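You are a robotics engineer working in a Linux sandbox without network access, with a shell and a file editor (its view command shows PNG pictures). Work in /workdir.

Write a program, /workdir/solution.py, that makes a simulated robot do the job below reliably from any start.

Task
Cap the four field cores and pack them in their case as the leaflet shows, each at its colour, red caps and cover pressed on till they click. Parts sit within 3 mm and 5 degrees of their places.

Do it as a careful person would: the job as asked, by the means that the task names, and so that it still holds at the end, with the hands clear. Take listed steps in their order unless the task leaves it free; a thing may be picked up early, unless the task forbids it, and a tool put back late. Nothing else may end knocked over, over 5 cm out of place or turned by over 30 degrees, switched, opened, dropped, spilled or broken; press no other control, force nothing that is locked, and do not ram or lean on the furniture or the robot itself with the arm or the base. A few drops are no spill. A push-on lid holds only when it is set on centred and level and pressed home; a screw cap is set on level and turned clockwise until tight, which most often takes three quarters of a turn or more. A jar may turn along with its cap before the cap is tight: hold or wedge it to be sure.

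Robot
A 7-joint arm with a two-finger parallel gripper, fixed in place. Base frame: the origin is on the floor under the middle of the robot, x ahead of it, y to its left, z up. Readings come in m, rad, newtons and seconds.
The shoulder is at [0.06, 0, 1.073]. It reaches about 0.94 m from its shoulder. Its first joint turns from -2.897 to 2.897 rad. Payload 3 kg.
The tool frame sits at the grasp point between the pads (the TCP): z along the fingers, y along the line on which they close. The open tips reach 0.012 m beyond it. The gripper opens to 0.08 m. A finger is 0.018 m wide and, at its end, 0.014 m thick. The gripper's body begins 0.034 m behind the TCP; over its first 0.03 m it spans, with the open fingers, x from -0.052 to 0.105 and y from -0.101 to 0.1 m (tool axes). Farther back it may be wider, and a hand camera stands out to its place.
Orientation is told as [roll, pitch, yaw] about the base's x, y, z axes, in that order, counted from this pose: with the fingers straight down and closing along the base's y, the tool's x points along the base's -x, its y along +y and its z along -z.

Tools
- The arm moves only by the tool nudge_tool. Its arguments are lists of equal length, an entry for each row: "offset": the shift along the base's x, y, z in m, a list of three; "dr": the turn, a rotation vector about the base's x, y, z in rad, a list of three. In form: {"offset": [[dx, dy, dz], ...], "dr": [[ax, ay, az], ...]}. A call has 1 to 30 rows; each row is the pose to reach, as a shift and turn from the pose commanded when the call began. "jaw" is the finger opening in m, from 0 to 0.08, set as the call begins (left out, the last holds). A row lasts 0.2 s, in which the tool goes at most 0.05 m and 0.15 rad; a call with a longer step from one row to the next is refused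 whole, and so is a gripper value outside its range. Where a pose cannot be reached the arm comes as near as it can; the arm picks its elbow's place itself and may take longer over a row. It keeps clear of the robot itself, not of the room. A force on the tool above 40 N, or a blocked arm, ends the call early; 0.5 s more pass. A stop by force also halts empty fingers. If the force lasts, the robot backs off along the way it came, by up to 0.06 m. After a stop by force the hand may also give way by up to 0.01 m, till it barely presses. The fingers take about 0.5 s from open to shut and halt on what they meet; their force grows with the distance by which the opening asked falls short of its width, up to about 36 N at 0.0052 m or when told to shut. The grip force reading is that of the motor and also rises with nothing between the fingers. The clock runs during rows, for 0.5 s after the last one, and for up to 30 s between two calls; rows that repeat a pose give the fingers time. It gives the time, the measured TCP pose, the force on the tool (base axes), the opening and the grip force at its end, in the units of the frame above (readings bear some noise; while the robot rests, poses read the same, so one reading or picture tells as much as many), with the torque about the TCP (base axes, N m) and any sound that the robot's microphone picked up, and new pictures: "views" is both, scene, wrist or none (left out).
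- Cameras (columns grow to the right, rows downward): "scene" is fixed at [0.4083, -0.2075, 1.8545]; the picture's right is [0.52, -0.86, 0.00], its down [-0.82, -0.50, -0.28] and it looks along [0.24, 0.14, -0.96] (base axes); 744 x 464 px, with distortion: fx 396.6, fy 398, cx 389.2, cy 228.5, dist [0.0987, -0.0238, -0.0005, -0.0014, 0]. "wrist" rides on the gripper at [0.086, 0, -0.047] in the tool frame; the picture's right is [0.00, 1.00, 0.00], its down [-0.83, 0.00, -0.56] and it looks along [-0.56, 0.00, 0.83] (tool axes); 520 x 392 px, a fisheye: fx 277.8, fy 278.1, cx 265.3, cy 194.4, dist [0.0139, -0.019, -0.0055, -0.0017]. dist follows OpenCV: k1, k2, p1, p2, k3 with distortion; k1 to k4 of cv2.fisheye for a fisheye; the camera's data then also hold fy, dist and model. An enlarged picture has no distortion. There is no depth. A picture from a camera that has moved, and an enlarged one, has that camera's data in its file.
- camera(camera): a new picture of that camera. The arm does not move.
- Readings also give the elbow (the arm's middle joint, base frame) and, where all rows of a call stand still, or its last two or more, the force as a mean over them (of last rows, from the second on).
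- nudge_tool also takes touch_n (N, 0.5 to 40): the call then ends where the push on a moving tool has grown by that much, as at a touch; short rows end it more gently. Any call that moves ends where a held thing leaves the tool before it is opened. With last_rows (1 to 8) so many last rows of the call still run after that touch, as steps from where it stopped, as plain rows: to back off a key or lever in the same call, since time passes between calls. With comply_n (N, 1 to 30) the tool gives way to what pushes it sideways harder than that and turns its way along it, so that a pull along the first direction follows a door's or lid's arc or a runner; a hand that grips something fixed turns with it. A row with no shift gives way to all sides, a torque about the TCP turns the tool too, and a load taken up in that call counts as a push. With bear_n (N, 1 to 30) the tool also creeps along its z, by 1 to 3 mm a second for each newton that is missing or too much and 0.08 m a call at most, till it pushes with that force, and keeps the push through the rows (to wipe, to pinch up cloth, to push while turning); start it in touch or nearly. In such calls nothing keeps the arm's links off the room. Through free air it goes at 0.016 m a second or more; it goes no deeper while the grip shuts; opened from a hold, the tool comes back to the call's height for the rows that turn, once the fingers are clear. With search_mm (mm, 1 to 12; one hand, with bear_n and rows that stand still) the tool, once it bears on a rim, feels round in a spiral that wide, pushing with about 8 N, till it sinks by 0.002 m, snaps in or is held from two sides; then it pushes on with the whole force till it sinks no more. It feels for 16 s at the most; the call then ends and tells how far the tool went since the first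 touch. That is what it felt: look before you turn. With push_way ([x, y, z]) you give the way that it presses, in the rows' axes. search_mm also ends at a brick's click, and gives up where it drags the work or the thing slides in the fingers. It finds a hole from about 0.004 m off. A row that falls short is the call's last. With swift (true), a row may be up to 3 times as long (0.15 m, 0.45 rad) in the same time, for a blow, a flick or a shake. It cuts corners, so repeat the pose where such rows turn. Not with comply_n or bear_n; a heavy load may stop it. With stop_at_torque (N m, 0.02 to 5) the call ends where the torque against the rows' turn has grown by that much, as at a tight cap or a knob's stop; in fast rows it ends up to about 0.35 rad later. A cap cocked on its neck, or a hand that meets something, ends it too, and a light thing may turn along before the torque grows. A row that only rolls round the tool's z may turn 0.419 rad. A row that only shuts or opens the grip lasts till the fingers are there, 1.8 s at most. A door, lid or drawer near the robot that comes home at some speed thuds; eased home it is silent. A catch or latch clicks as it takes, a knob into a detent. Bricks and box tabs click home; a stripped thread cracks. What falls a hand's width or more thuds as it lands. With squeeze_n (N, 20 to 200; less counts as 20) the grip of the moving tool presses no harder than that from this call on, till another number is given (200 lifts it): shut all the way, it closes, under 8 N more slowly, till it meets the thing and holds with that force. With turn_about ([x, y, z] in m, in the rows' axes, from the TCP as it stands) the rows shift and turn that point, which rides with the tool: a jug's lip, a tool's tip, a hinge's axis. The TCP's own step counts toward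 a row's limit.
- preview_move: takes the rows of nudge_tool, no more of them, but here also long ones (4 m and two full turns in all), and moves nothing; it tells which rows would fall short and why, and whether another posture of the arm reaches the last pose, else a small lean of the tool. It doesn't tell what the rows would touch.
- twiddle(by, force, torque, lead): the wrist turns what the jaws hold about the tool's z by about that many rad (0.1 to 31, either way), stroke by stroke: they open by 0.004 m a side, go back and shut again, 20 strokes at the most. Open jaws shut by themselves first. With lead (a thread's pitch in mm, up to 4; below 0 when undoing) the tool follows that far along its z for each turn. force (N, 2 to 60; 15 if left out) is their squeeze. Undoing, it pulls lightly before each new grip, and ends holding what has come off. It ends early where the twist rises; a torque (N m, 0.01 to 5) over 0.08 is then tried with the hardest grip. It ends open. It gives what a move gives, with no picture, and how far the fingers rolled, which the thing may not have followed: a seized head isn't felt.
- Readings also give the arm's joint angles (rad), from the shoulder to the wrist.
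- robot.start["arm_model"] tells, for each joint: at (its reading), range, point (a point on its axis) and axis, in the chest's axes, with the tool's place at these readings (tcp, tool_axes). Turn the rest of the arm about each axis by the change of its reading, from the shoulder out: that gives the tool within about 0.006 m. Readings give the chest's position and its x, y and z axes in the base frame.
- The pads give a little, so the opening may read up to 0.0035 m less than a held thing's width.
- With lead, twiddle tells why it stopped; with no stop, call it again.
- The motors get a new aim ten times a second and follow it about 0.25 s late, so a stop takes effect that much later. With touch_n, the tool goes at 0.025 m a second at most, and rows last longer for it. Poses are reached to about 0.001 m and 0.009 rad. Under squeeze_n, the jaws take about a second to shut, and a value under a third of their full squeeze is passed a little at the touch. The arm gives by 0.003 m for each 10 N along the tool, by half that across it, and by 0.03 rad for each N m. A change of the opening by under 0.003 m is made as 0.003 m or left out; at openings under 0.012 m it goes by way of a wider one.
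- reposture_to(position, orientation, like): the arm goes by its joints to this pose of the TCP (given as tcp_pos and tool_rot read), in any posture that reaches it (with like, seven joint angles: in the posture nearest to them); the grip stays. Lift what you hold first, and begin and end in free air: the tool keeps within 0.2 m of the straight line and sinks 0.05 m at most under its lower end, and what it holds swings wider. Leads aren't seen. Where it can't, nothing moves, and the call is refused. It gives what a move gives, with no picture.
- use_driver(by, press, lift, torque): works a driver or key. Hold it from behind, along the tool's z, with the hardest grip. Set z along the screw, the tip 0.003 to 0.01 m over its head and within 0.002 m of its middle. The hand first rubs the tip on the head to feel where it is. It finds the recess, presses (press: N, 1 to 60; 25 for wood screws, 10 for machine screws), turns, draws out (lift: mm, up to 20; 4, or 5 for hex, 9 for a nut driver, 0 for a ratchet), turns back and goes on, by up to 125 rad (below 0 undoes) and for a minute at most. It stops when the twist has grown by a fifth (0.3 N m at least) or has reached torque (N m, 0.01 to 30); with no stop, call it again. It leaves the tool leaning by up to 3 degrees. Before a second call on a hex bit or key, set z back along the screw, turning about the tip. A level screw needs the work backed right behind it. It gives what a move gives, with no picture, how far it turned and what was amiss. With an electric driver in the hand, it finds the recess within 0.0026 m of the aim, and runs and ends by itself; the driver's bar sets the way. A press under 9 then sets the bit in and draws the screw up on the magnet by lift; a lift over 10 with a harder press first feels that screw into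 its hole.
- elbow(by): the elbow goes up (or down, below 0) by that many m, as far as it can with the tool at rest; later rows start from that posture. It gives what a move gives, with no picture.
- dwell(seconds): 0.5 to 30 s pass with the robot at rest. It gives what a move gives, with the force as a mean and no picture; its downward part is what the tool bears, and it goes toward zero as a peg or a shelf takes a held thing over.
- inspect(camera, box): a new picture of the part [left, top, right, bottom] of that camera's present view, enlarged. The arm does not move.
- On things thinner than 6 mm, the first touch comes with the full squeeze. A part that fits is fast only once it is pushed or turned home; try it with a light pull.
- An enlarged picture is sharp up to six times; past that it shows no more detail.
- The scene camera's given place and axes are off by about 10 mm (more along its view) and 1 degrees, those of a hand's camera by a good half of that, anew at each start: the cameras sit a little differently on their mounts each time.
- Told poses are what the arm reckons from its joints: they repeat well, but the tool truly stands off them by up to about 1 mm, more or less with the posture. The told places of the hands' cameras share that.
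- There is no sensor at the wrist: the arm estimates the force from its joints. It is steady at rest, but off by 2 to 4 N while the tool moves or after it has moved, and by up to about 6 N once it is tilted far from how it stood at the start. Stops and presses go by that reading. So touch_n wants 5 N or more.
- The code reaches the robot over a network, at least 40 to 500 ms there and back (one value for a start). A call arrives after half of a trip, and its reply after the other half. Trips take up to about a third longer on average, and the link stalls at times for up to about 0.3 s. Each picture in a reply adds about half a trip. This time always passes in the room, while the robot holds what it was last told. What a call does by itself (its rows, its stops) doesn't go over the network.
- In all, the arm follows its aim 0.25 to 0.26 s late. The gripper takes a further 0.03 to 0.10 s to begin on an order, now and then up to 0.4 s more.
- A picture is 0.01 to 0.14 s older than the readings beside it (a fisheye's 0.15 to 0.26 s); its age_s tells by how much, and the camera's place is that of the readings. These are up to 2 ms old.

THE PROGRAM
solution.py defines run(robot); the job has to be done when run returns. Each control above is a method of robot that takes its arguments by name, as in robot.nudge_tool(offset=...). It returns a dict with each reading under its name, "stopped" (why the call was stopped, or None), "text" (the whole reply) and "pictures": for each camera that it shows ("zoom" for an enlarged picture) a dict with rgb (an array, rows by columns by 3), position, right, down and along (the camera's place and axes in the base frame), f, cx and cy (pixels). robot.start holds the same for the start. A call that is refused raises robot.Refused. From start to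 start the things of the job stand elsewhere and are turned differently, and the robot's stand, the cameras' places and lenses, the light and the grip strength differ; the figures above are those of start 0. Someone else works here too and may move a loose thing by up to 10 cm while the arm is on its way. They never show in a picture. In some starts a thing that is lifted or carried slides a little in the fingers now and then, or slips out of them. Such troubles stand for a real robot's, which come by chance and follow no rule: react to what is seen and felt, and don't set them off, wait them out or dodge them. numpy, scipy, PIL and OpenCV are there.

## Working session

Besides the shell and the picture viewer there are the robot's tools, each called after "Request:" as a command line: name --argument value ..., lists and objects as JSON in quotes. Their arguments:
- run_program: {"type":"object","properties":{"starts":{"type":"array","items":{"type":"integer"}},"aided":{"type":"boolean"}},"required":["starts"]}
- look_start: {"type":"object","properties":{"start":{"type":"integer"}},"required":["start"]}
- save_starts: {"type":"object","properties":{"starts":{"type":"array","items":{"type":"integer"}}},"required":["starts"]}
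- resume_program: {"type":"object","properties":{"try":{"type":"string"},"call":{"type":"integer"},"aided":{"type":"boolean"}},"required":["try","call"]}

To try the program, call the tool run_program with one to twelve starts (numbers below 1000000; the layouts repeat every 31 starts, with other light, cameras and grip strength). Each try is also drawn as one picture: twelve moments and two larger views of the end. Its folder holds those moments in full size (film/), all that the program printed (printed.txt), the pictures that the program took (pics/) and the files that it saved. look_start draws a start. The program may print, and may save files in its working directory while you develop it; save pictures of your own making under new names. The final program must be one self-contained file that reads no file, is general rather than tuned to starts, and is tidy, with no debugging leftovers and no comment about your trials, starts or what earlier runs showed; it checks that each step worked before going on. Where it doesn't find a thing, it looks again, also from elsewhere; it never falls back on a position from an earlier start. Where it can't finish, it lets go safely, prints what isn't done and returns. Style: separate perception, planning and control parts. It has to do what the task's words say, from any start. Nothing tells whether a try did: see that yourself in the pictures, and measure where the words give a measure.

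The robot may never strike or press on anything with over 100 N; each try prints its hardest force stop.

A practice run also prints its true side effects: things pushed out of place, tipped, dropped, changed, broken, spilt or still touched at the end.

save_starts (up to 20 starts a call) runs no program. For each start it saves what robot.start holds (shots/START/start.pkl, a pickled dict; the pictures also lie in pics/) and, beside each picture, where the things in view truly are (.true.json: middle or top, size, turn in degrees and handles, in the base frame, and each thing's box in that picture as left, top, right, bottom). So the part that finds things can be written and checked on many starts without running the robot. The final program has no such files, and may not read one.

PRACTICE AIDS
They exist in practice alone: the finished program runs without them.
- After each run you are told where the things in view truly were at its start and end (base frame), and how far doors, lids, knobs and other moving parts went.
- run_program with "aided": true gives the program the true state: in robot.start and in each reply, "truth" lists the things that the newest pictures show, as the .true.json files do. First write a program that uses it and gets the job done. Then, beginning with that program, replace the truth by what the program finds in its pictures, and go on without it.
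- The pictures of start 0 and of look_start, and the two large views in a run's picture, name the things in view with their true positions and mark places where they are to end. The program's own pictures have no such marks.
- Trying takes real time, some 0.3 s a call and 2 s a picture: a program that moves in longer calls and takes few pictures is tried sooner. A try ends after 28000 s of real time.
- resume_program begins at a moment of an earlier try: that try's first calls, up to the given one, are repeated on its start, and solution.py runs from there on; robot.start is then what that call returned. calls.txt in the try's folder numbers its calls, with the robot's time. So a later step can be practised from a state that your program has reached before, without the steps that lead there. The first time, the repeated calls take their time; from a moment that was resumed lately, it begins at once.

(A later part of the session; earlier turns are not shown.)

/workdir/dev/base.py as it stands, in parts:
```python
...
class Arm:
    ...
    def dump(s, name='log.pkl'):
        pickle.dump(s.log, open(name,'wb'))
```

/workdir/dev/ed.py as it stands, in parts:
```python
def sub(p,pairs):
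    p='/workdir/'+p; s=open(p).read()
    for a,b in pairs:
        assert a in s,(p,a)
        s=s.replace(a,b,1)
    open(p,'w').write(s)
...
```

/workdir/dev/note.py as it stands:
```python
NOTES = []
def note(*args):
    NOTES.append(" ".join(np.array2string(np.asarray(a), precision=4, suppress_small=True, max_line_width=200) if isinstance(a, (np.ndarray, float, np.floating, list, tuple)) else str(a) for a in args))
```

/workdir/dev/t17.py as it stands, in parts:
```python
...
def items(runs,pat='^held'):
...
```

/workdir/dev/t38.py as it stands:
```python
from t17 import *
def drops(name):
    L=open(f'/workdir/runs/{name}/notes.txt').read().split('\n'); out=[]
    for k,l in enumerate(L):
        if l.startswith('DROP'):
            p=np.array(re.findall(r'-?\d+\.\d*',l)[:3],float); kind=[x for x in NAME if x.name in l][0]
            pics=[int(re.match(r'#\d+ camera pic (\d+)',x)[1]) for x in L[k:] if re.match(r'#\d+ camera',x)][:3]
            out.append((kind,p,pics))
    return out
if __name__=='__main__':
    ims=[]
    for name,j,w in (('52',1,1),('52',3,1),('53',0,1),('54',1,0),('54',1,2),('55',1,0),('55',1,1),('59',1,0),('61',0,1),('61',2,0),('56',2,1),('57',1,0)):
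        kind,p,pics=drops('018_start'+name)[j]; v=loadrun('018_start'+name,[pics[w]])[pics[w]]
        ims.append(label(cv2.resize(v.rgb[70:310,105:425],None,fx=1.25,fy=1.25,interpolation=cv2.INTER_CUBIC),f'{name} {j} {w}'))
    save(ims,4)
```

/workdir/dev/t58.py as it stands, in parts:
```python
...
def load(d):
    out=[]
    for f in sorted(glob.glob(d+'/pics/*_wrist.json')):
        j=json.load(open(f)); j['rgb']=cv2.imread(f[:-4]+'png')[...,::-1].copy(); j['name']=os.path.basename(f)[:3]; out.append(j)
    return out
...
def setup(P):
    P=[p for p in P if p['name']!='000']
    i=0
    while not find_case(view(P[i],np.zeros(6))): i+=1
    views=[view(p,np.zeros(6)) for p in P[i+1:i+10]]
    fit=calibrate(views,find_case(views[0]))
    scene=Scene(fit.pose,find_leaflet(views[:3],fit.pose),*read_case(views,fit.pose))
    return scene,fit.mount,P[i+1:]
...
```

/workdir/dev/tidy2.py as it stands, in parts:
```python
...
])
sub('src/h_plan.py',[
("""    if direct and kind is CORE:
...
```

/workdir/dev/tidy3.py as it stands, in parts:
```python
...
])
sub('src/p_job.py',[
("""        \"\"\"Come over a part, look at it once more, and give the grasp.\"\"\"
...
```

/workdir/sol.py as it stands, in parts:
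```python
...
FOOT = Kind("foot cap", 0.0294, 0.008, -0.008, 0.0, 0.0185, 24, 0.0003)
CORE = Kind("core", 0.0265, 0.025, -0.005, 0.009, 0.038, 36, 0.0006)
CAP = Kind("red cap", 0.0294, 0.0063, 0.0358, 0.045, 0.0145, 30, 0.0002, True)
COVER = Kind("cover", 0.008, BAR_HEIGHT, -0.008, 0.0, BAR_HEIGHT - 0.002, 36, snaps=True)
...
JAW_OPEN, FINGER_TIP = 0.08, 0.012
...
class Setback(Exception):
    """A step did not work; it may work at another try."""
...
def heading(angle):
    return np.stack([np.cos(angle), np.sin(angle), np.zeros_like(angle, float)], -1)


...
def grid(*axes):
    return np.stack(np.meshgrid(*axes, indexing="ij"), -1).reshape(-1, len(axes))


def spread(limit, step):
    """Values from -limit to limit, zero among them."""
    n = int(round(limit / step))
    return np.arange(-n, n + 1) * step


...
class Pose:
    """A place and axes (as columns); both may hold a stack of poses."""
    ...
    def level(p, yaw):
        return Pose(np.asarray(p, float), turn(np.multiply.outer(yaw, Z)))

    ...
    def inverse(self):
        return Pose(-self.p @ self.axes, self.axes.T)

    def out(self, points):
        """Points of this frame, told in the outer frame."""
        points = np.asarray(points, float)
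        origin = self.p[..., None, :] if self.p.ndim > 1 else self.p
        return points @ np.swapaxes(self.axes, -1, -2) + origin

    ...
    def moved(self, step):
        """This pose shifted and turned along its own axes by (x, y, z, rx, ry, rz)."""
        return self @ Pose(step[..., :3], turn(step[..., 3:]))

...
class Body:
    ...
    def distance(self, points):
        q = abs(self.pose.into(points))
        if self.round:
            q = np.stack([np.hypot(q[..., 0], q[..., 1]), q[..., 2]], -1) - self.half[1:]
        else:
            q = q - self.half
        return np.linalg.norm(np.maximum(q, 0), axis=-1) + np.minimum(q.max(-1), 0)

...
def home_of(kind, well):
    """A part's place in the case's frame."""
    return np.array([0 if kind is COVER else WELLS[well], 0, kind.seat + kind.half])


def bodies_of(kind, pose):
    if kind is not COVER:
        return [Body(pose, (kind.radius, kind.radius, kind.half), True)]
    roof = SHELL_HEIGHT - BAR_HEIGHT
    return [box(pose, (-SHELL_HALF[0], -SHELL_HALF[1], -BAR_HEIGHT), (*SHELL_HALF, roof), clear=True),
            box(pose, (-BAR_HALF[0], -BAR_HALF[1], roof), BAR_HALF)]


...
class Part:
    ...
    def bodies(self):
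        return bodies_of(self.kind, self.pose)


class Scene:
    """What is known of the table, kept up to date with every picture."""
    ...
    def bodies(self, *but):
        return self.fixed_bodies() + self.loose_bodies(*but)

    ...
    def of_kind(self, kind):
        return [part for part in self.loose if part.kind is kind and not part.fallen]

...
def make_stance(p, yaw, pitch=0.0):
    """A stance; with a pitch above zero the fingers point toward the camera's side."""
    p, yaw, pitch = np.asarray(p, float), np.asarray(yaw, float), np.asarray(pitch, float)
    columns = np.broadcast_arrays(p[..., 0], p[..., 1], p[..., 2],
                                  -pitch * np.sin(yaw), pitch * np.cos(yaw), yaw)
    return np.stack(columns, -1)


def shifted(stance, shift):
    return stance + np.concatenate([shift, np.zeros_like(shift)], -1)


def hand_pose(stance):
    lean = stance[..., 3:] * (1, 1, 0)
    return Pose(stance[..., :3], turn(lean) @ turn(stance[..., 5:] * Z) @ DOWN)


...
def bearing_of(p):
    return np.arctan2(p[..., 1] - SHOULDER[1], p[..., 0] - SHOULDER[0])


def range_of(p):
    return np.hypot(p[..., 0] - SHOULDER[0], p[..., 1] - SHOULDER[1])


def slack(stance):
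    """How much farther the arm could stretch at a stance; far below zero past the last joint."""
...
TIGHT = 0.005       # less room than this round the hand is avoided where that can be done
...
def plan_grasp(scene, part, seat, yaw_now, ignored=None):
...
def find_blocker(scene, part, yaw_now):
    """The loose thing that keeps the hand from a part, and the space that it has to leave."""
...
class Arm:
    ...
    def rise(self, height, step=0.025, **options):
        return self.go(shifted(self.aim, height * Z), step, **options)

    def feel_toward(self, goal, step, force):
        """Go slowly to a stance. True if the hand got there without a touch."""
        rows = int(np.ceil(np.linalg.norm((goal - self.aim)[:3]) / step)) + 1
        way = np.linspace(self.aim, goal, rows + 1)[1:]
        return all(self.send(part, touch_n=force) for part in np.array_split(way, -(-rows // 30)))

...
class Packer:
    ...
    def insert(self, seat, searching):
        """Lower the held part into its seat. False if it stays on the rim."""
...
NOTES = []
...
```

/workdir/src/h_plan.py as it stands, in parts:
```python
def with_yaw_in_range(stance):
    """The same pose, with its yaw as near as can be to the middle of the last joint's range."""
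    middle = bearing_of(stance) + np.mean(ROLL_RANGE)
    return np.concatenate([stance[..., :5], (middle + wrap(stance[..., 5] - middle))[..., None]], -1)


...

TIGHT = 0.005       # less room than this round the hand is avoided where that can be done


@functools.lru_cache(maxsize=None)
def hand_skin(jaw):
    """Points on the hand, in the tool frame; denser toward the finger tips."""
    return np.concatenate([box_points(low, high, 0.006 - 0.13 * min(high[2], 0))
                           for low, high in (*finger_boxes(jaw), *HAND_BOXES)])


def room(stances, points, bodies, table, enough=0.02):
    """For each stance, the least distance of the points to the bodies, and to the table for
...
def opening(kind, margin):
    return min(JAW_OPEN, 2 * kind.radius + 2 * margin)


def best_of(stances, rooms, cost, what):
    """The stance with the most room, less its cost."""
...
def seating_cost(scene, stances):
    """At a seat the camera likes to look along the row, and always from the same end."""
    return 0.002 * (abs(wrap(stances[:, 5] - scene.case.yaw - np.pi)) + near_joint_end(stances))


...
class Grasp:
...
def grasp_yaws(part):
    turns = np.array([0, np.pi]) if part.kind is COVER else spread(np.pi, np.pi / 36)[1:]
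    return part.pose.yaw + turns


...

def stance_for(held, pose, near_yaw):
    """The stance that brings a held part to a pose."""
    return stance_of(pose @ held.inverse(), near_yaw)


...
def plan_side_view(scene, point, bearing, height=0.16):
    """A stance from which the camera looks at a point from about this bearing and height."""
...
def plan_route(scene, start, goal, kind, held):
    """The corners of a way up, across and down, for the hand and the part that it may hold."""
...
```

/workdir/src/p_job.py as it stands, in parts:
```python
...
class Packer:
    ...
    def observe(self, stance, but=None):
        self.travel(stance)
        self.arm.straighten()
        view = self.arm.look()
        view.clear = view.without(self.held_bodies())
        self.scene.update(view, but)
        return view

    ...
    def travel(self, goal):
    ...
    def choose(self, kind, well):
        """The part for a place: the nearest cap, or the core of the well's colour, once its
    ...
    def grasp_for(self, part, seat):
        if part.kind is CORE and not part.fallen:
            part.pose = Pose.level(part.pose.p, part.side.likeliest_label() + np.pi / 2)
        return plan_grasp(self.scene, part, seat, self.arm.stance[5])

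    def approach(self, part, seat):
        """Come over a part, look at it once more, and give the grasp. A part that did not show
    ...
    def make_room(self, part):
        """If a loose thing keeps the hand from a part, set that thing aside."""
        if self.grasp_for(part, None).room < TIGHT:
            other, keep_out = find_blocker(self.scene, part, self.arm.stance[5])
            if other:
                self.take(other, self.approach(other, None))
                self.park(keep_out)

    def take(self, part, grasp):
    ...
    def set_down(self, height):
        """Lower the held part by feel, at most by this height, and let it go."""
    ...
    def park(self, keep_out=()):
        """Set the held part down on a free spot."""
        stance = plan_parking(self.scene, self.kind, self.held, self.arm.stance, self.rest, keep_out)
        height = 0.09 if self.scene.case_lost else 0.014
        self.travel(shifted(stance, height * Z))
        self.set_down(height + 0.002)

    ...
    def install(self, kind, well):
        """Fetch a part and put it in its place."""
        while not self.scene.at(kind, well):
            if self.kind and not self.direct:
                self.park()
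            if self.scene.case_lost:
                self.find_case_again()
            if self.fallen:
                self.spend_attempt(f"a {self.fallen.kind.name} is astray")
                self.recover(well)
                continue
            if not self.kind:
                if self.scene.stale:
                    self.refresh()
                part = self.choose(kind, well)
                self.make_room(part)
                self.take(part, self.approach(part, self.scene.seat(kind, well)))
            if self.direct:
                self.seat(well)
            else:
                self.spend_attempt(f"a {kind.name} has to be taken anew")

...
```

```bash
cd /workdir/dev && cat t47.py; echo ------; cat t55.py | head -60; python - <<'E'
import json,glob
names={}
for s in range(31):
    for f in glob.glob(f'../shots/{s}/pics/*.true.json'):
        for t in json.load(open(f))['things']:
            names.setdefault(t['name'],t)
for k,v in names.items(): print(k,v)
E
cat ../build.sh; cat tail_resume.py
```

```text
from t39 import *
def scene_from(name,kind,me_p):
    log=pickle.load(open(f'/workdir/runs/{name}/log.pkl','rb'))
    T=[]
    for e in log[::-1]:
        for t in e['truth'] or []:
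            if sum(u['name']==t['name'] for u in T)<(1 if t['name'] in('case cover','core case','leaflet') else 4) and not any(t['name']==u['name'] and np.linalg.norm(np.subtract(t['centre'],u['centre']))<0.008 for u in T): T.append(t)
    sc=Scene(true_case(T),0,0); me=near(T,NAME[kind],me_p)
    for t in T:
        if t['name']=='leaflet':
            sc.leaflet=Pose.level([*t['centre'][:2],0.74],np.radians(t['yaw'])).moved(np.array([0,-0.0675,0,0,0,0]))
        for k in NAME:
            if t['name']==NAME[k] and t is not me:
                c=np.array(t['centre'])+(k is COVER)*0.04*Z; P=Pose.level(c,np.radians(t['yaw']))
                if c[2]>0.74+k.half+0.01: sc.seated.append(Part(k,sc.case.inverse()@P))
                else: sc.loose.append(Part(k,P))
    sc.ground+=[np.array(t['centre']) for t in log[0]['truth']+log[3]['truth']+log[2]['truth']+log[1]['truth'] if t['name']!='leaflet']
    return sc
def chain(sc,kind,f):
    for step in range(3):
        t0=time.time(); part=Part(kind,f,fallen=True); sc.loose.append(part)
        try:
            g=plan_grasp(sc,part,None,0); print('  ',sol.NOTES[-1],'%.1fs'%(time.time()-t0))
            if g.room<TIGHT:
                o,k=find_blocker(sc,part,0); print('   blocker',o and o.kind.name,'%.1fs'%(time.time()-t0))
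                if o: sc.loose.remove(o); g=plan_grasp(sc,part,None,0); print('  ',sol.NOTES[-1])
            sc.loose.remove(part)
            if g.room<-0.001: return
            held=hand_pose(g.stance).inverse()@f
            s=plan_parking(sc,kind,held,g.stance,g.rest); print('  ',sol.NOTES[-1],np.round(wrist_of(s)[1:],2),'%.1fs'%(time.time()-t0))
        except Setback as e: print('  ',e); return
        f=hand_pose(s)@held
        if f.tilt<0.1: return True
def lying(p,z): return Pose(np.array(p),turn(swing(Z,unit(np.array(z,float)))))
if __name__=='__main__':
  for name,kind,f in (('019_start67',CORE,lying([0.3825,0.2916,0.7665],[-.707,-.707,0])),('019_start69',CORE,lying([0.3369,0.5849,0.7665],[-.707,.707,0])),('019_start66',CORE,lying([0.4528,0.2817,0.7665],[-.69,-.72,0])),
        ('019_start63',CORE,lying([0.291,0.277,0.765],[0.001,0,-1])),('019_start68',CAP,lying([0.6238,0.2917,0.7465],[0.001,0,-1]))):
    print(name); chain(scene_from(name,kind,f.p),kind,f)
------
from t47 import *
import tracemalloc
def chain2(sc,kind,f):
    t0=time.time(); part=Part(kind,f,fallen=True); sc.loose.append(part); tracemalloc.start()
    try:
        g=plan_grasp(sc,part,None,0); print('  ',sol.NOTES[-1],'lean %.0f'%np.degrees(lean_of(g.stance)),'rest z',g.rest.p[2].round(3),'%.1fs'%(time.time()-t0),tracemalloc.get_traced_memory()[1]>>20)
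        sc.loose.remove(part)
        if g.room<-0.001: return
        held=hand_pose(g.stance).inverse()@f
        s=plan_parking(sc,kind,held,g.stance,g.rest); print('  ',sol.NOTES[-1],'lean %.0f'%np.degrees(lean_of(s)),np.round(wrist_of(s)[1:],2),'%.1fs'%(time.time()-t0),tracemalloc.get_traced_memory()[1]>>20)
        r=plan_route(sc,g.stance,shifted(s,0.014*Z),kind,held); print('  ',[n for n in sol.NOTES[-3:] if n[:5]=='route'],tracemalloc.get_traced_memory()[1]>>20)
    except Setback as e: print('  ',e)
    finally: tracemalloc.stop()
if __name__=='__main__':
  for name,kind,f in (('025_start70',CAP,lying([0.488,0.1164,0.7465],[0.001,0,-1])),('025_start71',CAP,lying([0.4951,0.1624,0.7465],[0.001,0,-1])),('025_start72',CAP,lying([0.471,0.183,0.7693],[.66,-.75,0])),
        ('025_start73',CAP,lying([0.773,0.13,0.7465],[0.001,0,-1])),('019_start68',CAP,lying([0.6238,0.2917,0.7465],[0.001,0,-1])),('019_start67',CORE,lying([0.3825,0.2916,0.7665],[-.707,-.707,0])),('019_start63',CORE,lying([0.291,0.277,0.765],[0.001,0,-1]))):
    print(name); chain2(scene_from(name,kind,f.p),kind,f)
foot cap {'name': 'foot cap', 'centre': [0.636, 0.27, 0.748], 'size': [0.059, 0.059, 0.017], 'yaw': 54.0, 'tilt': 0, 'foot_top_z': [0.74, 0.757], 'box': [279, 224, 322, 261]}
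field core {'name': 'field core', 'centre': [0.493, 0.338, 0.765], 'size': [0.053, 0.053, 0.05], 'yaw': 28.0, 'tilt': 0, 'foot_top_z': [0.74, 0.79], 'box': [340, 130, 398, 192]}
top cap {'name': 'top cap', 'centre': [0.633, -0.245, 0.746], 'size': [0.059, 0.059, 0.013], 'yaw': 30.0, 'tilt': 0, 'foot_top_z': [0.74, 0.753], 'box': [15, 215, 40, 244]}
case cover {'name': 'case cover', 'centre': [0.779, 0.001, 0.786], 'size': [0.324, 0.096, 0.093], 'yaw': -91.0, 'tilt': 0, 'foot_top_z': [0.74, 0.833], 'handles': [[0.779, 0.001, 0.826]], 'box': [60, 264, 237, 342]}
core case {'name': 'core case', 'centre': [0.649, -0.02, 0.752], 'size': [0.336, 0.12, 0.024], 'yaw': -90.0, 'tilt': 0, 'foot_top_z': [0.74, 0.764], 'box': [33, 209, 221, 279]}
leaflet {'name': 'leaflet', 'centre': [0.743, 0.533, 0.873], 'size': [0.42, 0.193, 0.265], 'yaw': -36.0, 'tilt': 0, 'foot_top_z': [0.74, 1.005], 'box': [219, 205, 487, 440]}
#!/bin/bash
cd /workdir
cat src/[a-y]_*.py | grep -v '#D$' | sed -e :a -e '/^\n*$/{$d;N;ba' -e '}' > final.py
cat src/[a-y]_*.py dev/note.py > sol.py
cat sol.py dev/tail.py > debug.py

import re
NM = {FOOT: 'foot cap', CORE: 'field core', CAP: 'top cap', COVER: 'case cover'}
def choose_config(robot):
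    global RUN, CALL, FELL, STEPS
    def where(c): return np.array(re.findall(r'-?\d+\.\d*', re.search(rf'#{c[1]} t\d+ .*?-> (\[.*?\])', open(f'/workdir/runs/{c[0]}/notes.txt').read())[1]), float)
    c = min(CONFIGS, key=lambda c: np.linalg.norm(where(c) - robot.start['tcp_pos']))
    RUN, CALL, FELL, STEPS = c[0], c[1], c[2] and (c[2], where(c) - (c[2].grip - c[2].half) * Z), c[3]
_run2 = run
def run(robot): choose_config(robot); _run2(robot)
def set_up_(self):
    d = '/workdir/runs/' + RUN; log = pickle.load(open(d + '/log.pkl', 'rb'))
    x = np.array(re.findall(r'-?\d+\.\d*(?:e-?\d+)?', re.search(r'calibrated(.*?\].*?\])', open(d + '/notes.txt').read(), re.S)[1]), float)
    case = Pose.level(x[:3], x[3]); self.arm.mount = log[12]['mount']; views = []
    self.arm.aim = self.arm.stance = with_yaw_in_range(self.arm.stance)
    for e in log[1:10]:
        e['pic']['rgb'] = cv2.imdecode(e['pic']['rgb'], -1); v = View(e['pic'], self.arm.mount)
        v.clear = v.without([box(Pose(*e['hand']), np.subtract(low, 0.001), np.add(high, 0.001)) for low, high in (*finger_boxes(e['width']), HAND_BOXES[0])]); views.append(v)
    sc = self.scene = Scene(case, find_leaflet(views[:3], case), *read_case(views, case))
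    for v in views: sc.update(v)
    T = []
    for e in log[::-1]:
        if e['n'] <= CALL:
            for t in e['truth'] or []:
                if sum(u['name'] == t['name'] for u in T) < (4 if t['name'] in list(NM.values())[:3] else 1) and not any(t['name'] == u['name'] and np.linalg.norm(np.subtract(t['centre'], u['centre'])) < 0.03 for u in T): T.append(t)
    for k in (FOOT, CORE, CAP):
        sc.loose = [p for p in sc.loose if p.kind is not k or any(t['name'] == NM[k] and np.linalg.norm(t['centre'] - p.pose.p) < 0.01 for t in T)]
        for w in range(4):
            if any(t['name'] == NM[k] and np.linalg.norm(t['centre'] - sc.seat(k, w).p) < 0.004 for t in T): sc.seated.append(Part(k, Pose(home_of(k, w)), well=w))
    if FELL: self.fallen = Part(FELL[0], Pose.level(FELL[1], case.yaw))
    self.arm.set_jaw(0.08)
Packer.set_up = set_up_
_steps = Packer.steps
Packer.steps = lambda self: [s for s in _steps(self) if s[0] in STEPS]
```

```bash
cd /workdir/dev && head -20 t39.py; nproc; cat > t68.py <<'E'
import sys,json,glob,pickle,time
sys.path.insert(0,'..')
import sol
from sol import *
NAME={FOOT:'foot cap',CORE:'field core',CAP:'top cap',COVER:'case cover'}
def things(s):
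    T={}
    for f in glob.glob(f'../shots/{s}/pics/*.true.json'):
        for t in json.load(open(f))['things']:
            T[(t['name'],tuple(np.round(t['centre'],3)))]=t
    return list(T.values())
import re
def leaflet_truth(s):
    for t in things(s):
        if t['name']=='leaflet': return t
    return LEAF.get(s)
LEAF=pickle.load(open('leaf.pkl','rb')) if glob.glob('leaf.pkl') else {}
def scene_of(s):
    T=things(s); cs=[t for t in T if t['name']=='core case']
    c=cs[0] if cs else LEAF[('case',s)]
    case=Pose.level([*c['centre'][:2],0.764],np.radians(c['yaw'])).moved(np.array([0,0.006,0,0,0,0]))
    t=leaflet_truth(s)
    sc=Scene(case,t and Pose.level([*t['centre'][:2],0.74],np.radians(t['yaw'])).moved(np.array([0,-0.0965,0,0,0,0])),0,0)
    for t in T:
        for k in NAME:
            if t['name']==NAME[k]:
                sc.loose.append(Part(k,Pose.level([*t['centre'][:2],0.74+k.half],np.radians(t['yaw'])))); sc.ground.append(sc.loose[-1].pose.p)
    return sc
def order(sc):
    for k in (FOOT,CORE,CAP,COVER):
        for i,p in enumerate(sorted(sc.of_kind(k),key=lambda p:range_of(p.pose.p))):
            w=None if k is COVER else 3-i
            yield p,w
            sc.loose.remove(p); sc.seated.append(Part(k,Pose(home_of(k,w)),well=w))
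def moves(sc,p,rng,n):
    p0=p.pose
    for _ in range(n):
        for _ in range(30):
            p.pose=Pose.level(p0.p+rng.uniform(0.05,0.1)*heading(np.float64(rng.uniform(0,7))),p0.yaw)
            skin=np.concatenate([b.skin(0.01) for b in p.bodies()])
            if min(b.distance(skin).min() for b in sc.bodies(p))>0.01: yield; break
    p.pose=p0
def job(s):
    rng=np.random.default_rng(s); sc=scene_of(s); out=[]
    for p,w in order(sc):
        for _ in moves(sc,p,rng,16 if range_of(p.pose.p)>0.7 else 4):
            g=plan_grasp(sc,p,None,bearing_of(p.pose.p)); b=None
            if g.room<TIGHT: b=find_blocker(sc,p,bearing_of(p.pose.p))[0]
            out.append((s,p.kind.name,w,p.pose.p.copy(),range_of(p.pose.p),g.room,b and b.kind.name,1/16 if range_of(p.pose.p)>0.7 else 1/4))
    return out
if __name__=='__main__':
    print([s for s in range(31) if not leaflet_truth(s)],[s for s in range(31) if not any(t['name']=='core case' for t in things(s))])
E
python t68.py
```

```text
from t38 import *
def cases(names):
  for name in names:
    log=pickle.load(open(f'/workdir/runs/{name}/log.pkl','rb')); prev=[]
    for j,(kind,p,pics) in enumerate(drops(name)):
        V=list(loadrun(name,pics).values()); T=[]
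        for i in pics:
            T+=[t for t in log[i]['truth'] if not any(t['name']==u['name'] and np.linalg.norm(np.subtract(t['centre'],u['centre']))<0.008 for u in T)]
        before=[t for e in log[:pics[0]] for t in e['truth'] if t['name']==NAME[kind]]
        new=[t for t in T if t['name']==NAME[kind] and min(np.linalg.norm(np.subtract(t['centre'],u['centre'])) for u in before)>0.012]
        if not new: continue
        me=near(new,NAME[kind],p); sc=Scene(true_case(T),0,0)
        for t in T:
            for k in NAME:
                if t['name']==NAME[k] and t is not me:
                    c=np.array(t['centre'])+(k is COVER)*0.04*Z
                    sc.loose.append(Part(k,Pose.level(c,np.radians(t['yaw']))))
        for v in V: v.clear=v.without([b for q in sc.of_kind(kind) for b in q.bodies()])
        yield name,j,kind,p,V,me,sc
if __name__=='__main__':
2
[0, 1, 2, 3, 4, 5, 6, 7, 9, 10, 11, 12, 13, 14, 15, 16, 17, 19, 20, 21, 22, 23, 24, 25, 26, 27, 28, 29, 30] [2, 3, 7, 11, 21, 23, 25, 28]
```

```bash
cd /workdir/dev && cat t58.py | head -40; cat > t69.py <<'E'
import glob,pickle,re
L={}
for f in sorted(glob.glob('../runs/*/log.pkl')):
    s=int(re.search(r'start(\d+)',f)[1])%31
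    if s in L and ('case',s) in L: continue
    try: log=pickle.load(open(f,'rb'))
    except Exception as e: continue
    for e in log[:10]:
        for t in (e.get('truth') or []):
            if t['name']=='leaflet': L.setdefault(s,t)
            if t['name']=='core case': L.setdefault(('case',s),t)
pickle.dump(L,open('leaf.pkl','wb'))
print([s for s in range(31) if s not in L],[s for s in range(31) if ('case',s) not in L])
E
python t69.py
```

```text
import sys,glob,json,os,numpy as np,cv2
sys.path.insert(0,'/workdir')
import sol; from sol import *
def load(d):
    out=[]
    for f in sorted(glob.glob(d+'/pics/*_wrist.json')):
        j=json.load(open(f)); j['rgb']=cv2.imread(f[:-4]+'png')[...,::-1].copy(); j['name']=os.path.basename(f)[:3]; out.append(j)
    return out
def view(j,mount,width=0.08):
    v=View(j,mount); v.name=j['name']
    cam_axes=np.column_stack([[0,1,0],[-0.83,0,-0.56],[-0.56,0,0.83]]); u,_,vt=np.linalg.svd(cam_axes)
    hand=v.told@Pose(CAMERA_AT,u@vt).inverse()
    v.clear=v.without([box(hand,np.subtract(l,0.001),np.add(h,0.001)) for l,h in (*finger_boxes(width),HAND_BOXES[0])])
    v.hand=hand
    return v
def setup(P):
    P=[p for p in P if p['name']!='000']
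    i=0
    while not find_case(view(P[i],np.zeros(6))): i+=1
    views=[view(p,np.zeros(6)) for p in P[i+1:i+10]]
    fit=calibrate(views,find_case(views[0]))
    scene=Scene(fit.pose,find_leaflet(views[:3],fit.pose),*read_case(views,fit.pose))
    return scene,fit.mount,P[i+1:]
if __name__=='__main__':
    scene,mount,P=setup(load(sys.argv[1]))
    last=None
    for p in P:
        v=view(p,mount); sol.NOTES.clear()
        sh=scene.leaflet and share_in_view(v,leaflet_shape,scene.leaflet,())
        if not scene.leaflet or (sh>0.6 and not fit_leaflet(v,scene.leaflet)):
            scene.leaflet=find_leaflet(v,scene.case) or scene.leaflet
        if len(sol.NOTES)>1 or scene.leaflet is not last: print(p['name'],sh and round(sh,2),sol.NOTES, scene.leaflet is not last)
        last=scene.leaflet
    print(scene.leaflet.p,scene.leaflet.yaw)
    c=guess_cover(v,scene.table); print([(x.p,x.yaw) for x in c])
    scene.merge(v,COVER,scene.detect(v,COVER,scene.fixed_bodies())); print([(x.pose.p,x.pose.yaw) for x in scene.loose])
    print(plan_grasp(scene,scene.loose[0],scene.seat(COVER,None),2.3))
[] []
```

```bash
cd /workdir/dev && python - <<'E'
from t58 import *
scene,mount,P=setup(load('../runs/042_start186'))
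print(scene.leaflet.p,scene.leaflet.yaw,scene.case.p)
E
```

```text
[ 0.9165385  -0.00144176  0.73995492] -1.5467148530278156 [ 0.65526408 -0.02043941  0.76395492]
```

```bash
cd /workdir/dev && sed -i 's/-0.0965/-0.092/' t68.py && cat > t70.py <<'E'
from t68 import *
from multiprocessing import Pool
if __name__=='__main__':
    t=time.time()
    with Pool(2) as P: R=sum(P.map(job,range(31),1),[])
    pickle.dump(R,open('/tmp/moves.pkl','wb'))
    W=sum(r[7] for r in R); print(time.time()-t,len(R),W)
    for k in ('foot cap','core','red cap','cover'):
        bad=[r for r in R if r[1]==k and r[5]<-0.002 and not r[6]]
        print(k,round(sum(r[7] for r in bad)/W,4),'reach',round(sum(r[7] for r in bad if r[5]==-1)/W,4))
        print('   ',[(r[0],round(float(r[4]),3),round(float(r[5]),3)) for r in bad if r[5]>-1 or k=='cover'])
E
OMP_NUM_THREADS=1 OPENBLAS_NUM_THREADS=1 timeout 570 python t70.py
```

```text
447.68973565101624 3264 431.25
foot cap 0.0068 reach 0.0068
    []
core 0.0006 reach 0.0006
    []
red cap 0.0149 reach 0.0149
    []
cover 0.0033 reach 0.0033
    [(7, 0.822, -1.0), (7, 0.821, -1.0), (7, 0.821, -1.0), (23, 0.861, -1.0), (23, 0.844, -1.0), (23, 0.858, -1.0), (23, 0.849, -1.0), (23, 0.847, -1.0), (23, 0.859, -1.0), (23, 0.874, -1.0), (23, 0.869, -1.0), (23, 0.825, -1.0), (26, 0.837, -1.0), (26, 0.82, -1.0), (26, 0.825, -1.0), (26, 0.82, -1.0), (26, 0.82, -1.0), (30, 0.824, -1.0), (30, 0.833, -1.0), (30, 0.839, -1.0), (30, 0.832, -1.0), (30, 0.83, -1.0), (30, 0.829, -1.0)]
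```

```bash
cd /workdir/dev && cat ed.py && cp -r ../src /tmp/src_C && python - <<'E'
from ed import *
import inspect; print(inspect.signature(sub))
E
```

```text
def sub(p,pairs):
    p='/workdir/'+p; s=open(p).read()
    for a,b in pairs:
        assert a in s,(p,a)
        s=s.replace(a,b,1)
    open(p,'w').write(s)
def between(p,a,b,new):
    p='/workdir/'+p; s=open(p).read(); i=s.index(a); j=s.index(b,i) if b else len(s)
    open(p,'w').write(s[:i]+new+s[j:])
(p, pairs)
```

```bash
cd /workdir && diff -r src /tmp/src_C && echo same_src; diff solution.py final.py && echo same_final; grep -n "rak" -r src | head; ls runs | tail -3
```

```text
same_src
same_final
042_start7016
042_start7019
042_start7022
```

```bash
cd /workdir/dev && python - <<'E'
from ed import *
sub('src/h_plan.py',[
('''TIGHT = 0.005       # less room than this round the hand is avoided where that can be done
''','''TIGHT = 0.005       # less room than this round the hand is avoided where that can be done
FAR = 0.85          # beyond this range a part is hard to reach
# Raking with the cover: the hand's pitch, and how far the fingers are behind the cover's
# middle and the raked part is ahead of it.
RAKE_PITCH, RAKE_BEHIND, RAKE_AHEAD = -0.22, 0.03, 0.116
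'''),
('''def stance_for(held, pose, near_yaw):
''','''def raking_grasp(scene, cover):
    """A grasp of the cover that carries one end of it far out: off its middle, and leaning."""
    yaws, strain = grid(grasp_yaws(cover), (0, 1)).T
    outward = strain[:, None] * heading(bearing_of(cover.pose.p))
    places = cover.pose.p - RAKE_BEHIND * heading(yaws) - 0.005 * outward
    stances = with_yaw_in_range(make_stance(places, yaws, RAKE_PITCH))
    stances[:, 3:5] += 0.05 * np.cross(outward, Z)[:, :2]
    rooms = room(stances, hand_skin(opening(COVER, 0.011)), scene.bodies(cover), scene.table)
    cost = 0.01 * strain + seating_cost(scene, stances)
    return Grasp(best_of(stances, rooms, cost, "take the cover as a rake"), rooms.max(), False)


def plan_stroke(scene, part, cover, grasp):
    """The stance that sets the cover's far end over a part, and the shift that draws it nearer."""
    held = hand_pose(grasp.stance).inverse() @ cover.pose
    points = np.concatenate([hand_skin(JAW_OPEN), *[body.skin() for body in bodies_of(COVER, held)]])
    askew, length = grid(spread(0.7, 0.05), np.arange(0.04, 0.2, 0.02)).T
    yaws = bearing_of(part.pose.p) + askew
    under = np.array([*part.pose.p[:2], cover.pose.p[2]])
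    starts = make_stance(under - (RAKE_BEHIND + RAKE_AHEAD) * heading(yaws), yaws, RAKE_PITCH)
    shifts, bodies = -length[:, None] * heading(yaws), scene.bodies(part, cover)
    rooms = np.min([room(starts, points, bodies, scene.table, 0.015),
                    room(shifted(starts, shifts), points, bodies, scene.table, 0.015),
                    cover.bodies()[0].distance(part.pose.p + shifts) - 0.05], 0)
    cost = 0.01 * askew ** 2 + 0.2 * abs(range_of(part.pose.p + shifts) - FAR + 0.02)
    best = best_of(np.hstack([starts, shifts]), rooms, cost * (rooms > 0), f"rake in a {part.kind.name}")
    return best[:6], best[6:]


def stance_for(held, pose, near_yaw):
'''),
])
sub('src/p_job.py',[
('''        """If a loose thing keeps the hand from a part, set that thing aside."""
        if self.grasp_for(part, None).room < TIGHT:
            other, keep_out = find_blocker(self.scene, part, self.arm.stance[5])
            if other:
                self.take(other, self.approach(other, None))
                self.park(keep_out)
''','''        """If a loose thing keeps the hand from a part, set that thing aside. If the part is too
        far off, draw it nearer."""
        space = self.grasp_for(part, None).room
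        other, keep_out = find_blocker(self.scene, part, self.arm.stance[5]) if space < TIGHT else (None, [])
        if other:
            self.take(other, self.approach(other, None))
            self.park(keep_out)
        elif space < -0.002 and part.kind is not COVER and range_of(part.pose.p) > FAR:
            self.rake_in(part)
            raise Setback(f"a {part.kind.name} was out of reach and has been drawn nearer")

    def rake_in(self, part):
        """Set one end of the cover over a far part, draw it nearer, and put the cover back."""
        arm, scene = self.arm, self.scene
        self.observe(plan_side_view(scene, part.pose.p, bearing_of(part.pose.p) + np.pi))
        if part.misses or part not in scene.loose:
            part.misses = 2
            raise Setback(f"a {part.kind.name} is not where it was")
        cover = self.choose(COVER, None)
        self.approach(cover, None)
        grasp = raking_grasp(scene, cover)
        start, shift = plan_stroke(scene, part, cover, grasp)
        self.travel(shifted(grasp.stance, 0.085 * Z))
        self.take(cover, grasp)
        back = shifted(arm.aim, 0.014 * Z)
        self.travel(shifted(start, 0.065 * Z))
        arm.feel_toward(shifted(start, 0.003 * Z), 0.004, 7)
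        if arm.stance[2] < start[2] + 0.006:
            arm.feel_toward(shifted(arm.aim, shift), 0.005, 10)
            pocket = arm.hand.p + (RAKE_BEHIND + RAKE_AHEAD + 0.012) * heading(start[5])
            part.pose, part.grain = Pose(np.array([*pocket[:2], part.pose.p[2]]), part.pose.axes), np.inf
        arm.rise(0.065)
        self.travel(back)
        self.set_down(0.016)
'''),
('''            if self.kind and not self.direct:
                self.park()
''','''            if self.kind and not (self.direct and self.kind is kind):
                self.park()
'''),
])
E
cd .. && ./build.sh; python dev/lint.py; cd dev; cat > t71.py <<'E'
from t68 import *
from multiprocessing import Pool
def job(s):
    rng=np.random.default_rng(s); sc=scene_of(s); out=[]
    for p,w in order(sc):
        if range_of(p.pose.p)<0.79 or p.kind is COVER: continue
        n=0
        for _ in moves(sc,p,rng,30):
            if range_of(p.pose.p)<0.885 or n>=3: continue
            g=plan_grasp(sc,p,None,bearing_of(p.pose.p))
            if g.room>-0.002: continue
            n+=1; t=time.time(); sol.NOTES.clear()
            try:
                cover=sc.of_kind(COVER)[0]
                plan_side_view(sc,p.pose.p,bearing_of(p.pose.p)+np.pi)
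                g=raking_grasp(sc,cover); start,shift=plan_stroke(sc,p,cover,g); t=time.time()-t
                held=hand_pose(g.stance).inverse()@cover.pose
                sc.loose.remove(cover); r=float(sol.NOTES[-1].split()[-1]); sol.NOTES.clear()
                plan_route(sc,g.stance,shifted(start,0.065*Z),COVER,held)
                sc.loose.remove(p)
                plan_route(sc,shifted(start,shift+0.065*Z),shifted(g.stance,0.014*Z),COVER,held)
                sc.loose+=[cover,p]
                print(s,p.kind.name,'r %.3f -> %.3f'%(range_of(p.pose.p),range_of(p.pose.p+shift)),'askew %.2f room %.3f grasp %.3f'%(start[5]-bearing_of(p.pose.p),r,g.room),'slack %.3f'%slack(shifted(start,0.065*Z)),sol.NOTES,'%.1fs'%t,flush=True)
            except Setback as e: print(s,p.kind.name,'r %.3f'%range_of(p.pose.p),'FAIL',e,sol.NOTES[-1],flush=True)
if __name__=='__main__':
    with Pool(2) as P: P.map(job,range(31),1)
E
OMP_NUM_THREADS=1 OPENBLAS_NUM_THREADS=1 timeout 570 python t71.py | cut -c1-200
```

```text
unused def run
0 foot cap r 0.931 -> 0.838 askew -0.35 room 0.015 grasp 0.020 slack 0.051 ['route 0.02 0.891 2', 'route 0.0186 0.891 2'] 0.3s
0 foot cap r 0.968 FAIL there is no room to look best look [ 0.9239  0.3257  0.861  -0.      0.      0.3605] -1.
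0 foot cap r 0.958 FAIL there is no room to look best look [ 0.9085  0.3354  0.861  -0.      0.      0.3764] -1.
3 foot cap r 0.896 -> 0.844 askew -0.50 room 0.015 grasp 0.020 slack 0.072 ['route 0.02 0.891 3', 'route 0.02 0.891 2'] 0.3s
3 foot cap r 0.908 -> 0.831 askew -0.65 room 0.005 grasp 0.020 slack 0.042 ['route 0.02 0.891 3', 'route 0.02 0.901 2'] 0.3s
0 red cap r 0.919 -> 0.839 askew 0.00 room 0.015 grasp 0.020 slack 0.077 ['route 0.0187 0.921 3', 'route 0.02 0.921 2'] 0.3s
3 red cap r 0.925 -> 0.830 askew 0.30 room 0.015 grasp 0.020 slack 0.061 ['route 0.0181 0.921 3', 'route 0.02 0.891 2'] 0.2s
3 red cap r 0.954 FAIL there is no room to look best look [ 0.8914  0.368   0.8593 -0.      0.      0.4167] -1.
0 red cap r 0.909 -> 0.829 askew 0.00 room 0.015 grasp 0.020 slack 0.088 ['route 0.0194 0.911 2', 'route 0.02 0.921 2'] 0.2s
3 red cap r 0.916 -> 0.837 askew 0.15 room 0.015 grasp 0.020 slack 0.078 ['route 0.0194 0.941 3', 'route 0.0196 0.931 2'] 0.4s
5 foot cap r 0.901 -> 0.822 askew -0.15 room 0.015 grasp 0.020 slack 0.092 ['route 0.02 0.891 2', 'route 0.02 0.891 2'] 0.2s
4 red cap r 0.927 -> 0.829 askew 0.20 room 0.015 grasp 0.020 slack 0.065 ['route 0.02 0.931 3', 'route 0.02 0.921 2'] 0.3s
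5 foot cap r 0.893 -> 0.764 askew -0.70 room -0.000 grasp 0.020 slack 0.049 ['route 0.02 0.891 2', 'route 0.02 0.901 2'] 0.3s
5 foot cap r 0.896 -> 0.837 askew -0.15 room 0.015 grasp 0.020 slack 0.098 ['route 0.02 0.891 2', 'route 0.02 0.891 2'] 0.2s
4 red cap r 0.931 -> 0.831 askew 0.00 room 0.015 grasp 0.020 slack 0.066 ['route 0.02 0.931 3', 'route 0.02 0.921 2'] 0.2s
6 foot cap r 0.896 -> 0.733 askew -0.40 room -0.000 grasp 0.020 slack 0.082 ['route 0.02 0.891 3', 'route 0.02 0.901 2'] 0.3s
4 red cap r 0.918 -> 0.838 askew 0.00 room 0.015 grasp 0.020 slack 0.079 ['route 0.02 0.931 3', 'route 0.02 0.921 2'] 0.3s
6 foot cap r 0.915 -> 0.827 askew -0.70 room 0.015 grasp 0.020 slack 0.028 ['route 0.02 0.901 2', 'route 0.02 0.901 2'] 0.2s
6 foot cap r 0.909 -> 0.835 askew -0.70 room 0.015 grasp 0.020 slack 0.034 ['route 0.02 0.901 2', 'route 0.02 0.901 2'] 0.2s
7 red cap r 0.902 -> 0.822 askew 0.00 room 0.015 grasp 0.020 slack 0.094 ['route 0.0187 0.911 2', 'route 0.02 0.921 2'] 0.2s
6 red cap r 0.937 -> 0.837 askew 0.00 room 0.015 grasp 0.020 slack 0.060 ['route 0.018 0.921 2', 'route 0.0193 0.911 2'] 0.2s
7 red cap r 0.896 -> 0.836 askew 0.00 room 0.015 grasp 0.020 slack 0.101 ['route 0.0198 0.911 2', 'route 0.02 0.921 2'] 0.2s
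6 red cap r 0.908 -> 0.828 askew 0.00 room 0.015 grasp 0.020 slack 0.089 ['route 0.02 0.891 2', 'route 0.02 0.911 2'] 0.2s
6 red cap r 0.944 -> 0.830 askew 0.30 room 0.015 grasp 0.020 slack 0.042 ['route 0.02 0.891 2', 'route 0.0199 0.891 2'] 0.2s
7 red cap r 0.899 -> 0.839 askew 0.00 room 0.015 grasp 0.020 slack 0.097 ['route 0.0196 0.911 2', 'route 0.02 0.921 2'] 0.2s
10 foot cap r 0.937 -> 0.837 askew 0.00 room 0.015 grasp 0.020 slack 0.060 ['route 0.02 0.891 2', 'route 0.02 0.891 2'] 0.2s
9 red cap r 0.903 -> 0.823 askew 0.00 room 0.015 grasp 0.020 slack 0.093 ['route 0.02 0.911 2', 'route 0.02 0.921 2'] 0.2s
10 foot cap r 0.931 -> 0.832 askew -0.10 room 0.015 grasp 0.020 slack 0.064 ['route 0.02 0.891 2', 'route 0.02 0.891 2'] 0.2s
10 foot cap r 0.914 -> 0.835 askew -0.10 room 0.015 grasp 0.020 slack 0.081 ['route 0.02 0.891 2', 'route 0.02 0.891 2'] 0.2s
11 red cap r 0.972 FAIL there is no room to look best look [ 0.9735  0.1542  0.8593 -0.      0.      0.1673] -1.
9 red cap r 0.910 -> 0.830 askew 0.00 room 0.015 grasp 0.020 slack 0.086 ['route 0.02 0.911 2', 'route 0.02 0.921 2'] 0.2s
9 red cap r 0.904 -> 0.824 askew 0.00 room 0.015 grasp 0.020 slack 0.093 ['route 0.02 0.911 2', 'route 0.02 0.921 2'] 0.2s
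11 red cap r 0.916 -> 0.837 askew 0.15 room 0.015 grasp 0.020 slack 0.078 ['route 0.02 0.931 3', 'route 0.02 0.921 2'] 0.3s
11 red cap r 0.932 -> 0.832 askew 0.00 room 0.015 grasp 0.020 slack 0.065 ['route 0.02 0.931 3', 'route 0.0189 0.921 2'] 0.2s
12 red cap r 0.916 -> 0.837 askew 0.10 room 0.015 grasp 0.020 slack 0.079 ['route 0.02 0.941 3', 'route 0.02 0.931 3'] 0.3s
13 red cap r 0.947 -> 0.830 askew 0.20 room 0.015 grasp 0.020 slack 0.045 ['route 0.02 0.921 3', 'route 0.02 0.891 2'] 0.2s
12 red cap r 0.923 -> 0.830 askew 0.35 room 0.015 grasp 0.020 slack 0.060 ['route 0.02 0.921 3', 'route 0.02 0.921 2'] 0.2s
13 red cap r 0.898 -> 0.839 askew 0.15 room 0.015 grasp 0.020 slack 0.095 ['route 0.02 0.921 3', 'route 0.0191 0.911 2'] 0.3s
12 red cap r 0.913 -> 0.834 askew 0.05 room 0.015 grasp 0.020 slack 0.083 ['route 0.02 0.921 3', 'route 0.02 0.931 3'] 0.3s
13 red cap r 0.916 -> 0.837 askew 0.15 room 0.015 grasp 0.020 slack 0.078 ['route 0.02 0.921 3', 'route 0.02 0.911 2'] 0.3s
16 foot cap r 0.922 -> 0.825 askew -0.20 room 0.015 grasp 0.020 slack 0.069 ['route 0.02 0.891 3', 'route 0.02 0.891 2'] 0.2s
18 foot cap r 0.916 -> 0.838 askew -0.20 room 0.015 grasp 0.020 slack 0.076 ['route 0.02 0.891 2', 'route 0.02 0.891 2'] 0.2s
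16 foot cap r 0.922 -> 0.823 askew -0.10 room 0.015 grasp 0.020 slack 0.073 ['route 0.02 0.891 2', 'route 0.02 0.891 2'] 0.2s
18 foot cap r 0.910 -> 0.833 askew -0.25 room 0.015 grasp 0.020 slack 0.079 ['route 0.02 0.891 2', 'route 0.02 0.891 2'] 0.2s
16 foot cap r 0.903 -> 0.823 askew 0.05 room 0.015 grasp 0.020 slack 0.093 ['route 0.02 0.891 2', 'route 0.02 0.891 2'] 0.2s
22 red cap r 0.910 -> 0.830 askew 0.00 room 0.015 grasp 0.020 slack 0.086 ['route 0.02 0.921 2', 'route 0.02 0.921 2'] 0.2s
16 red cap r 0.915 -> 0.839 askew 0.30 room 0.014 grasp 0.020 slack 0.071 ['route 0.0192 0.951 3', 'route 0.02 0.921 2'] 0.4s
22 red cap r 0.895 -> 0.835 askew 0.00 room 0.015 grasp 0.020 slack 0.102 ['route 0.0186 0.911 2', 'route 0.02 0.921 2'] 0.2s
16 red cap r 0.909 -> 0.832 askew 0.25 room 0.004 grasp 0.020 slack 0.080 ['route 0.0199 0.971 3', 'route 0.02 0.921 2'] 0.4s
22 red cap r 0.894 -> 0.834 askew 0.00 room 0.015 grasp 0.020 slack 0.102 ['route 0.02 0.921 2', 'route 0.02 0.921 2'] 0.3s
16 red cap r 0.905 -> 0.845 askew 0.15 room -0.000 grasp 0.020 slack 0.089 ['route 0.0188 0.971 3', 'route 0.02 0.931 3'] 0.4s
23 red cap r 0.900 -> 0.820 askew 0.05 room 0.015 grasp 0.020 slack 0.096 ['route 0.02 0.921 2', 'route 0.0191 0.921 2'] 0.3s
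24 red cap r 0.905 -> 0.825 askew 0.05 room 0.015 grasp 0.020 slack 0.091 ['route 0.02 0.921 3', 'route 0.02 0.931 3'] 0.3s
23 red cap r 0.900 -> 0.820 askew 0.10 room 0.015 grasp 0.020 slack 0.096 ['route 0.02 0.921 2', 'route 0.0193 0.921 2'] 0.3s
23 red cap r 0.957 FAIL there is no room to look best look [ 0.9426  0.2269  0.8593 -0.      0.      0.2516] -1.
24 red cap r 0.913 -> 0.833 askew 0.00 room 0.015 grasp 0.020 slack 0.084 ['route 0.02 0.921 3', 'route 0.02 0.931 3'] 0.2s
23 red cap r 0.932 -> 0.832 askew 0.00 room 0.015 grasp 0.020 slack 0.065 ['route 0.02 0.921 2', 'route 0.0189 0.921 2'] 0.2s
23 red cap r 0.929 -> 0.830 askew -0.15 room 0.015 grasp 0.020 slack 0.065 ['route 0.0181 0.911 2', 'route 0.02 0.921 2'] 0.2s
24 red cap r 0.899 -> 0.839 askew 0.00 room 0.015 grasp 0.020 slack 0.098 ['route 0.02 0.921 3', 'route 0.02 0.931 3'] 0.3s
26 foot cap r 0.933 -> 0.853 askew 0.00 room 0.015 grasp 0.020 slack 0.063 ['route 0.02 0.891 3', 'route 0.02 0.891 3'] 0.2s
26 foot cap r 0.952 FAIL there is no room to look best look [ 0.5265  0.7779  0.861  -0.      0.      1.0306] -1.
27 foot cap r 0.905 -> 0.826 askew -0.10 room 0.015 grasp 0.020 slack 0.090 ['route 0.02 0.891 2', 'route 0.02 0.891 2'] 0.2s
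26 foot cap r 0.948 -> 0.848 askew -0.05 room 0.015 grasp 0.020 slack 0.048 ['route 0.02 0.891 3', 'route 0.0187 0.891 3'] 0.2s
27 foot cap r 0.904 -> 0.825 askew -0.20 room 0.015 grasp 0.020 slack 0.088 ['route 0.02 0.891 2', 'route 0.02 0.891 2'] 0.2s
26 red cap r 0.915 -> 0.835 askew 0.00 room 0.015 grasp 0.020 slack 0.081 ['route 0.02 0.921 2', 'route 0.02 0.921 2'] 0.2s
27 foot cap r 0.898 -> 0.839 askew -0.10 room 0.015 grasp 0.020 slack 0.097 ['route 0.02 0.891 2', 'route 0.02 0.891 2'] 0.2s
26 red cap r 0.913 -> 0.833 askew 0.00 room 0.015 grasp 0.020 slack 0.083 ['route 0.02 0.921 2', 'route 0.02 0.921 2'] 0.2s
29 red cap r 0.935 -> 0.837 askew 0.15 room 0.015 grasp 0.020 slack 0.059 ['route 0.02 0.941 3', 'route 0.02 0.931 2'] 0.3s
29 red cap r 0.968 FAIL there is no room to look best look [ 0.9675  0.1668  0.8593 -0.      0.      0.1818] -1.
26 red cap r 0.906 -> 0.826 askew 0.00 room 0.015 grasp 0.020 slack 0.091 ['route 0.02 0.921 2', 'route 0.02 0.921 2'] 0.2s
29 red cap r 0.921 -> 0.829 askew 0.40 room 0.015 grasp 0.020 slack 0.058 ['route 0.02 0.991 3', 'route 0.02 0.921 2'] 0.4s
26 red cap r 0.942 -> 0.822 askew 0.50 room 0.014 grasp 0.020 slack 0.027 ['route 0.02 0.921 2', 'route 0.02 0.921 2'] 0.4s
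30 foot cap r 0.945 -> 0.830 askew -0.25 room 0.015 grasp 0.020 slack 0.044 ['route 0.02 0.911 3', 'route 0.0198 0.891 2'] 0.2s
30 foot cap r 0.927 -> 0.829 askew -0.20 room 0.015 grasp 0.020 slack 0.065 ['route 0.02 0.911 3', 'route 0.0184 0.891 2'] 0.3s
30 foot cap r 0.952 FAIL there is no room to look best look [ 0.4394  0.8238  0.861  -0.      0.      1.1392] -1.
26 red cap r 0.916 -> 0.772 askew 0.40 room -0.000 grasp 0.020 slack 0.062 ['route 0.02 0.921 2', 'route 0.02 0.921 2'] 0.5s
30 red cap r 0.901 -> 0.861 askew -0.05 room -0.000 grasp 0.020 slack 0.095 ['route 0.02 0.921 2', 'route 0.02 0.921 2'] 0.3s
26 red cap r 0.946 -> 0.912 askew 0.50 room -0.002 grasp 0.020 slack 0.022 ['route 0.0198 0.921 3', 'route 0.02 0.921 2'] 0.4s
30 red cap r 0.909 -> 0.829 askew 0.00 room 0.000 grasp 0.020 slack 0.087 ['route 0.02 0.921 2', 'route 0.02 0.921 2'] 0.3s
30 red cap r 0.927 -> 0.787 askew 0.00 room -0.000 grasp 0.020 slack 0.069 ['route 0.0186 0.911 2', 'route 0.0185 0.921 2'] 0.3s
30 red cap r 0.916 -> 0.836 askew 0.00 room 0.015 grasp 0.020 slack 0.080 ['route 0.0185 0.911 2', 'route 0.02 0.921 2'] 0.2s
30 red cap r 0.935 -> 0.835 askew 0.05 room 0.015 grasp 0.020 slack 0.061 ['route 0.02 0.911 2', 'route 0.02 0.921 2'] 0.3s
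30 red cap r 0.943 -> 0.829 askew 0.30 room 0.015 grasp 0.020 slack 0.043 ['route 0.02 0.891 2', 'route 0.02 0.921 2'] 0.2s
```

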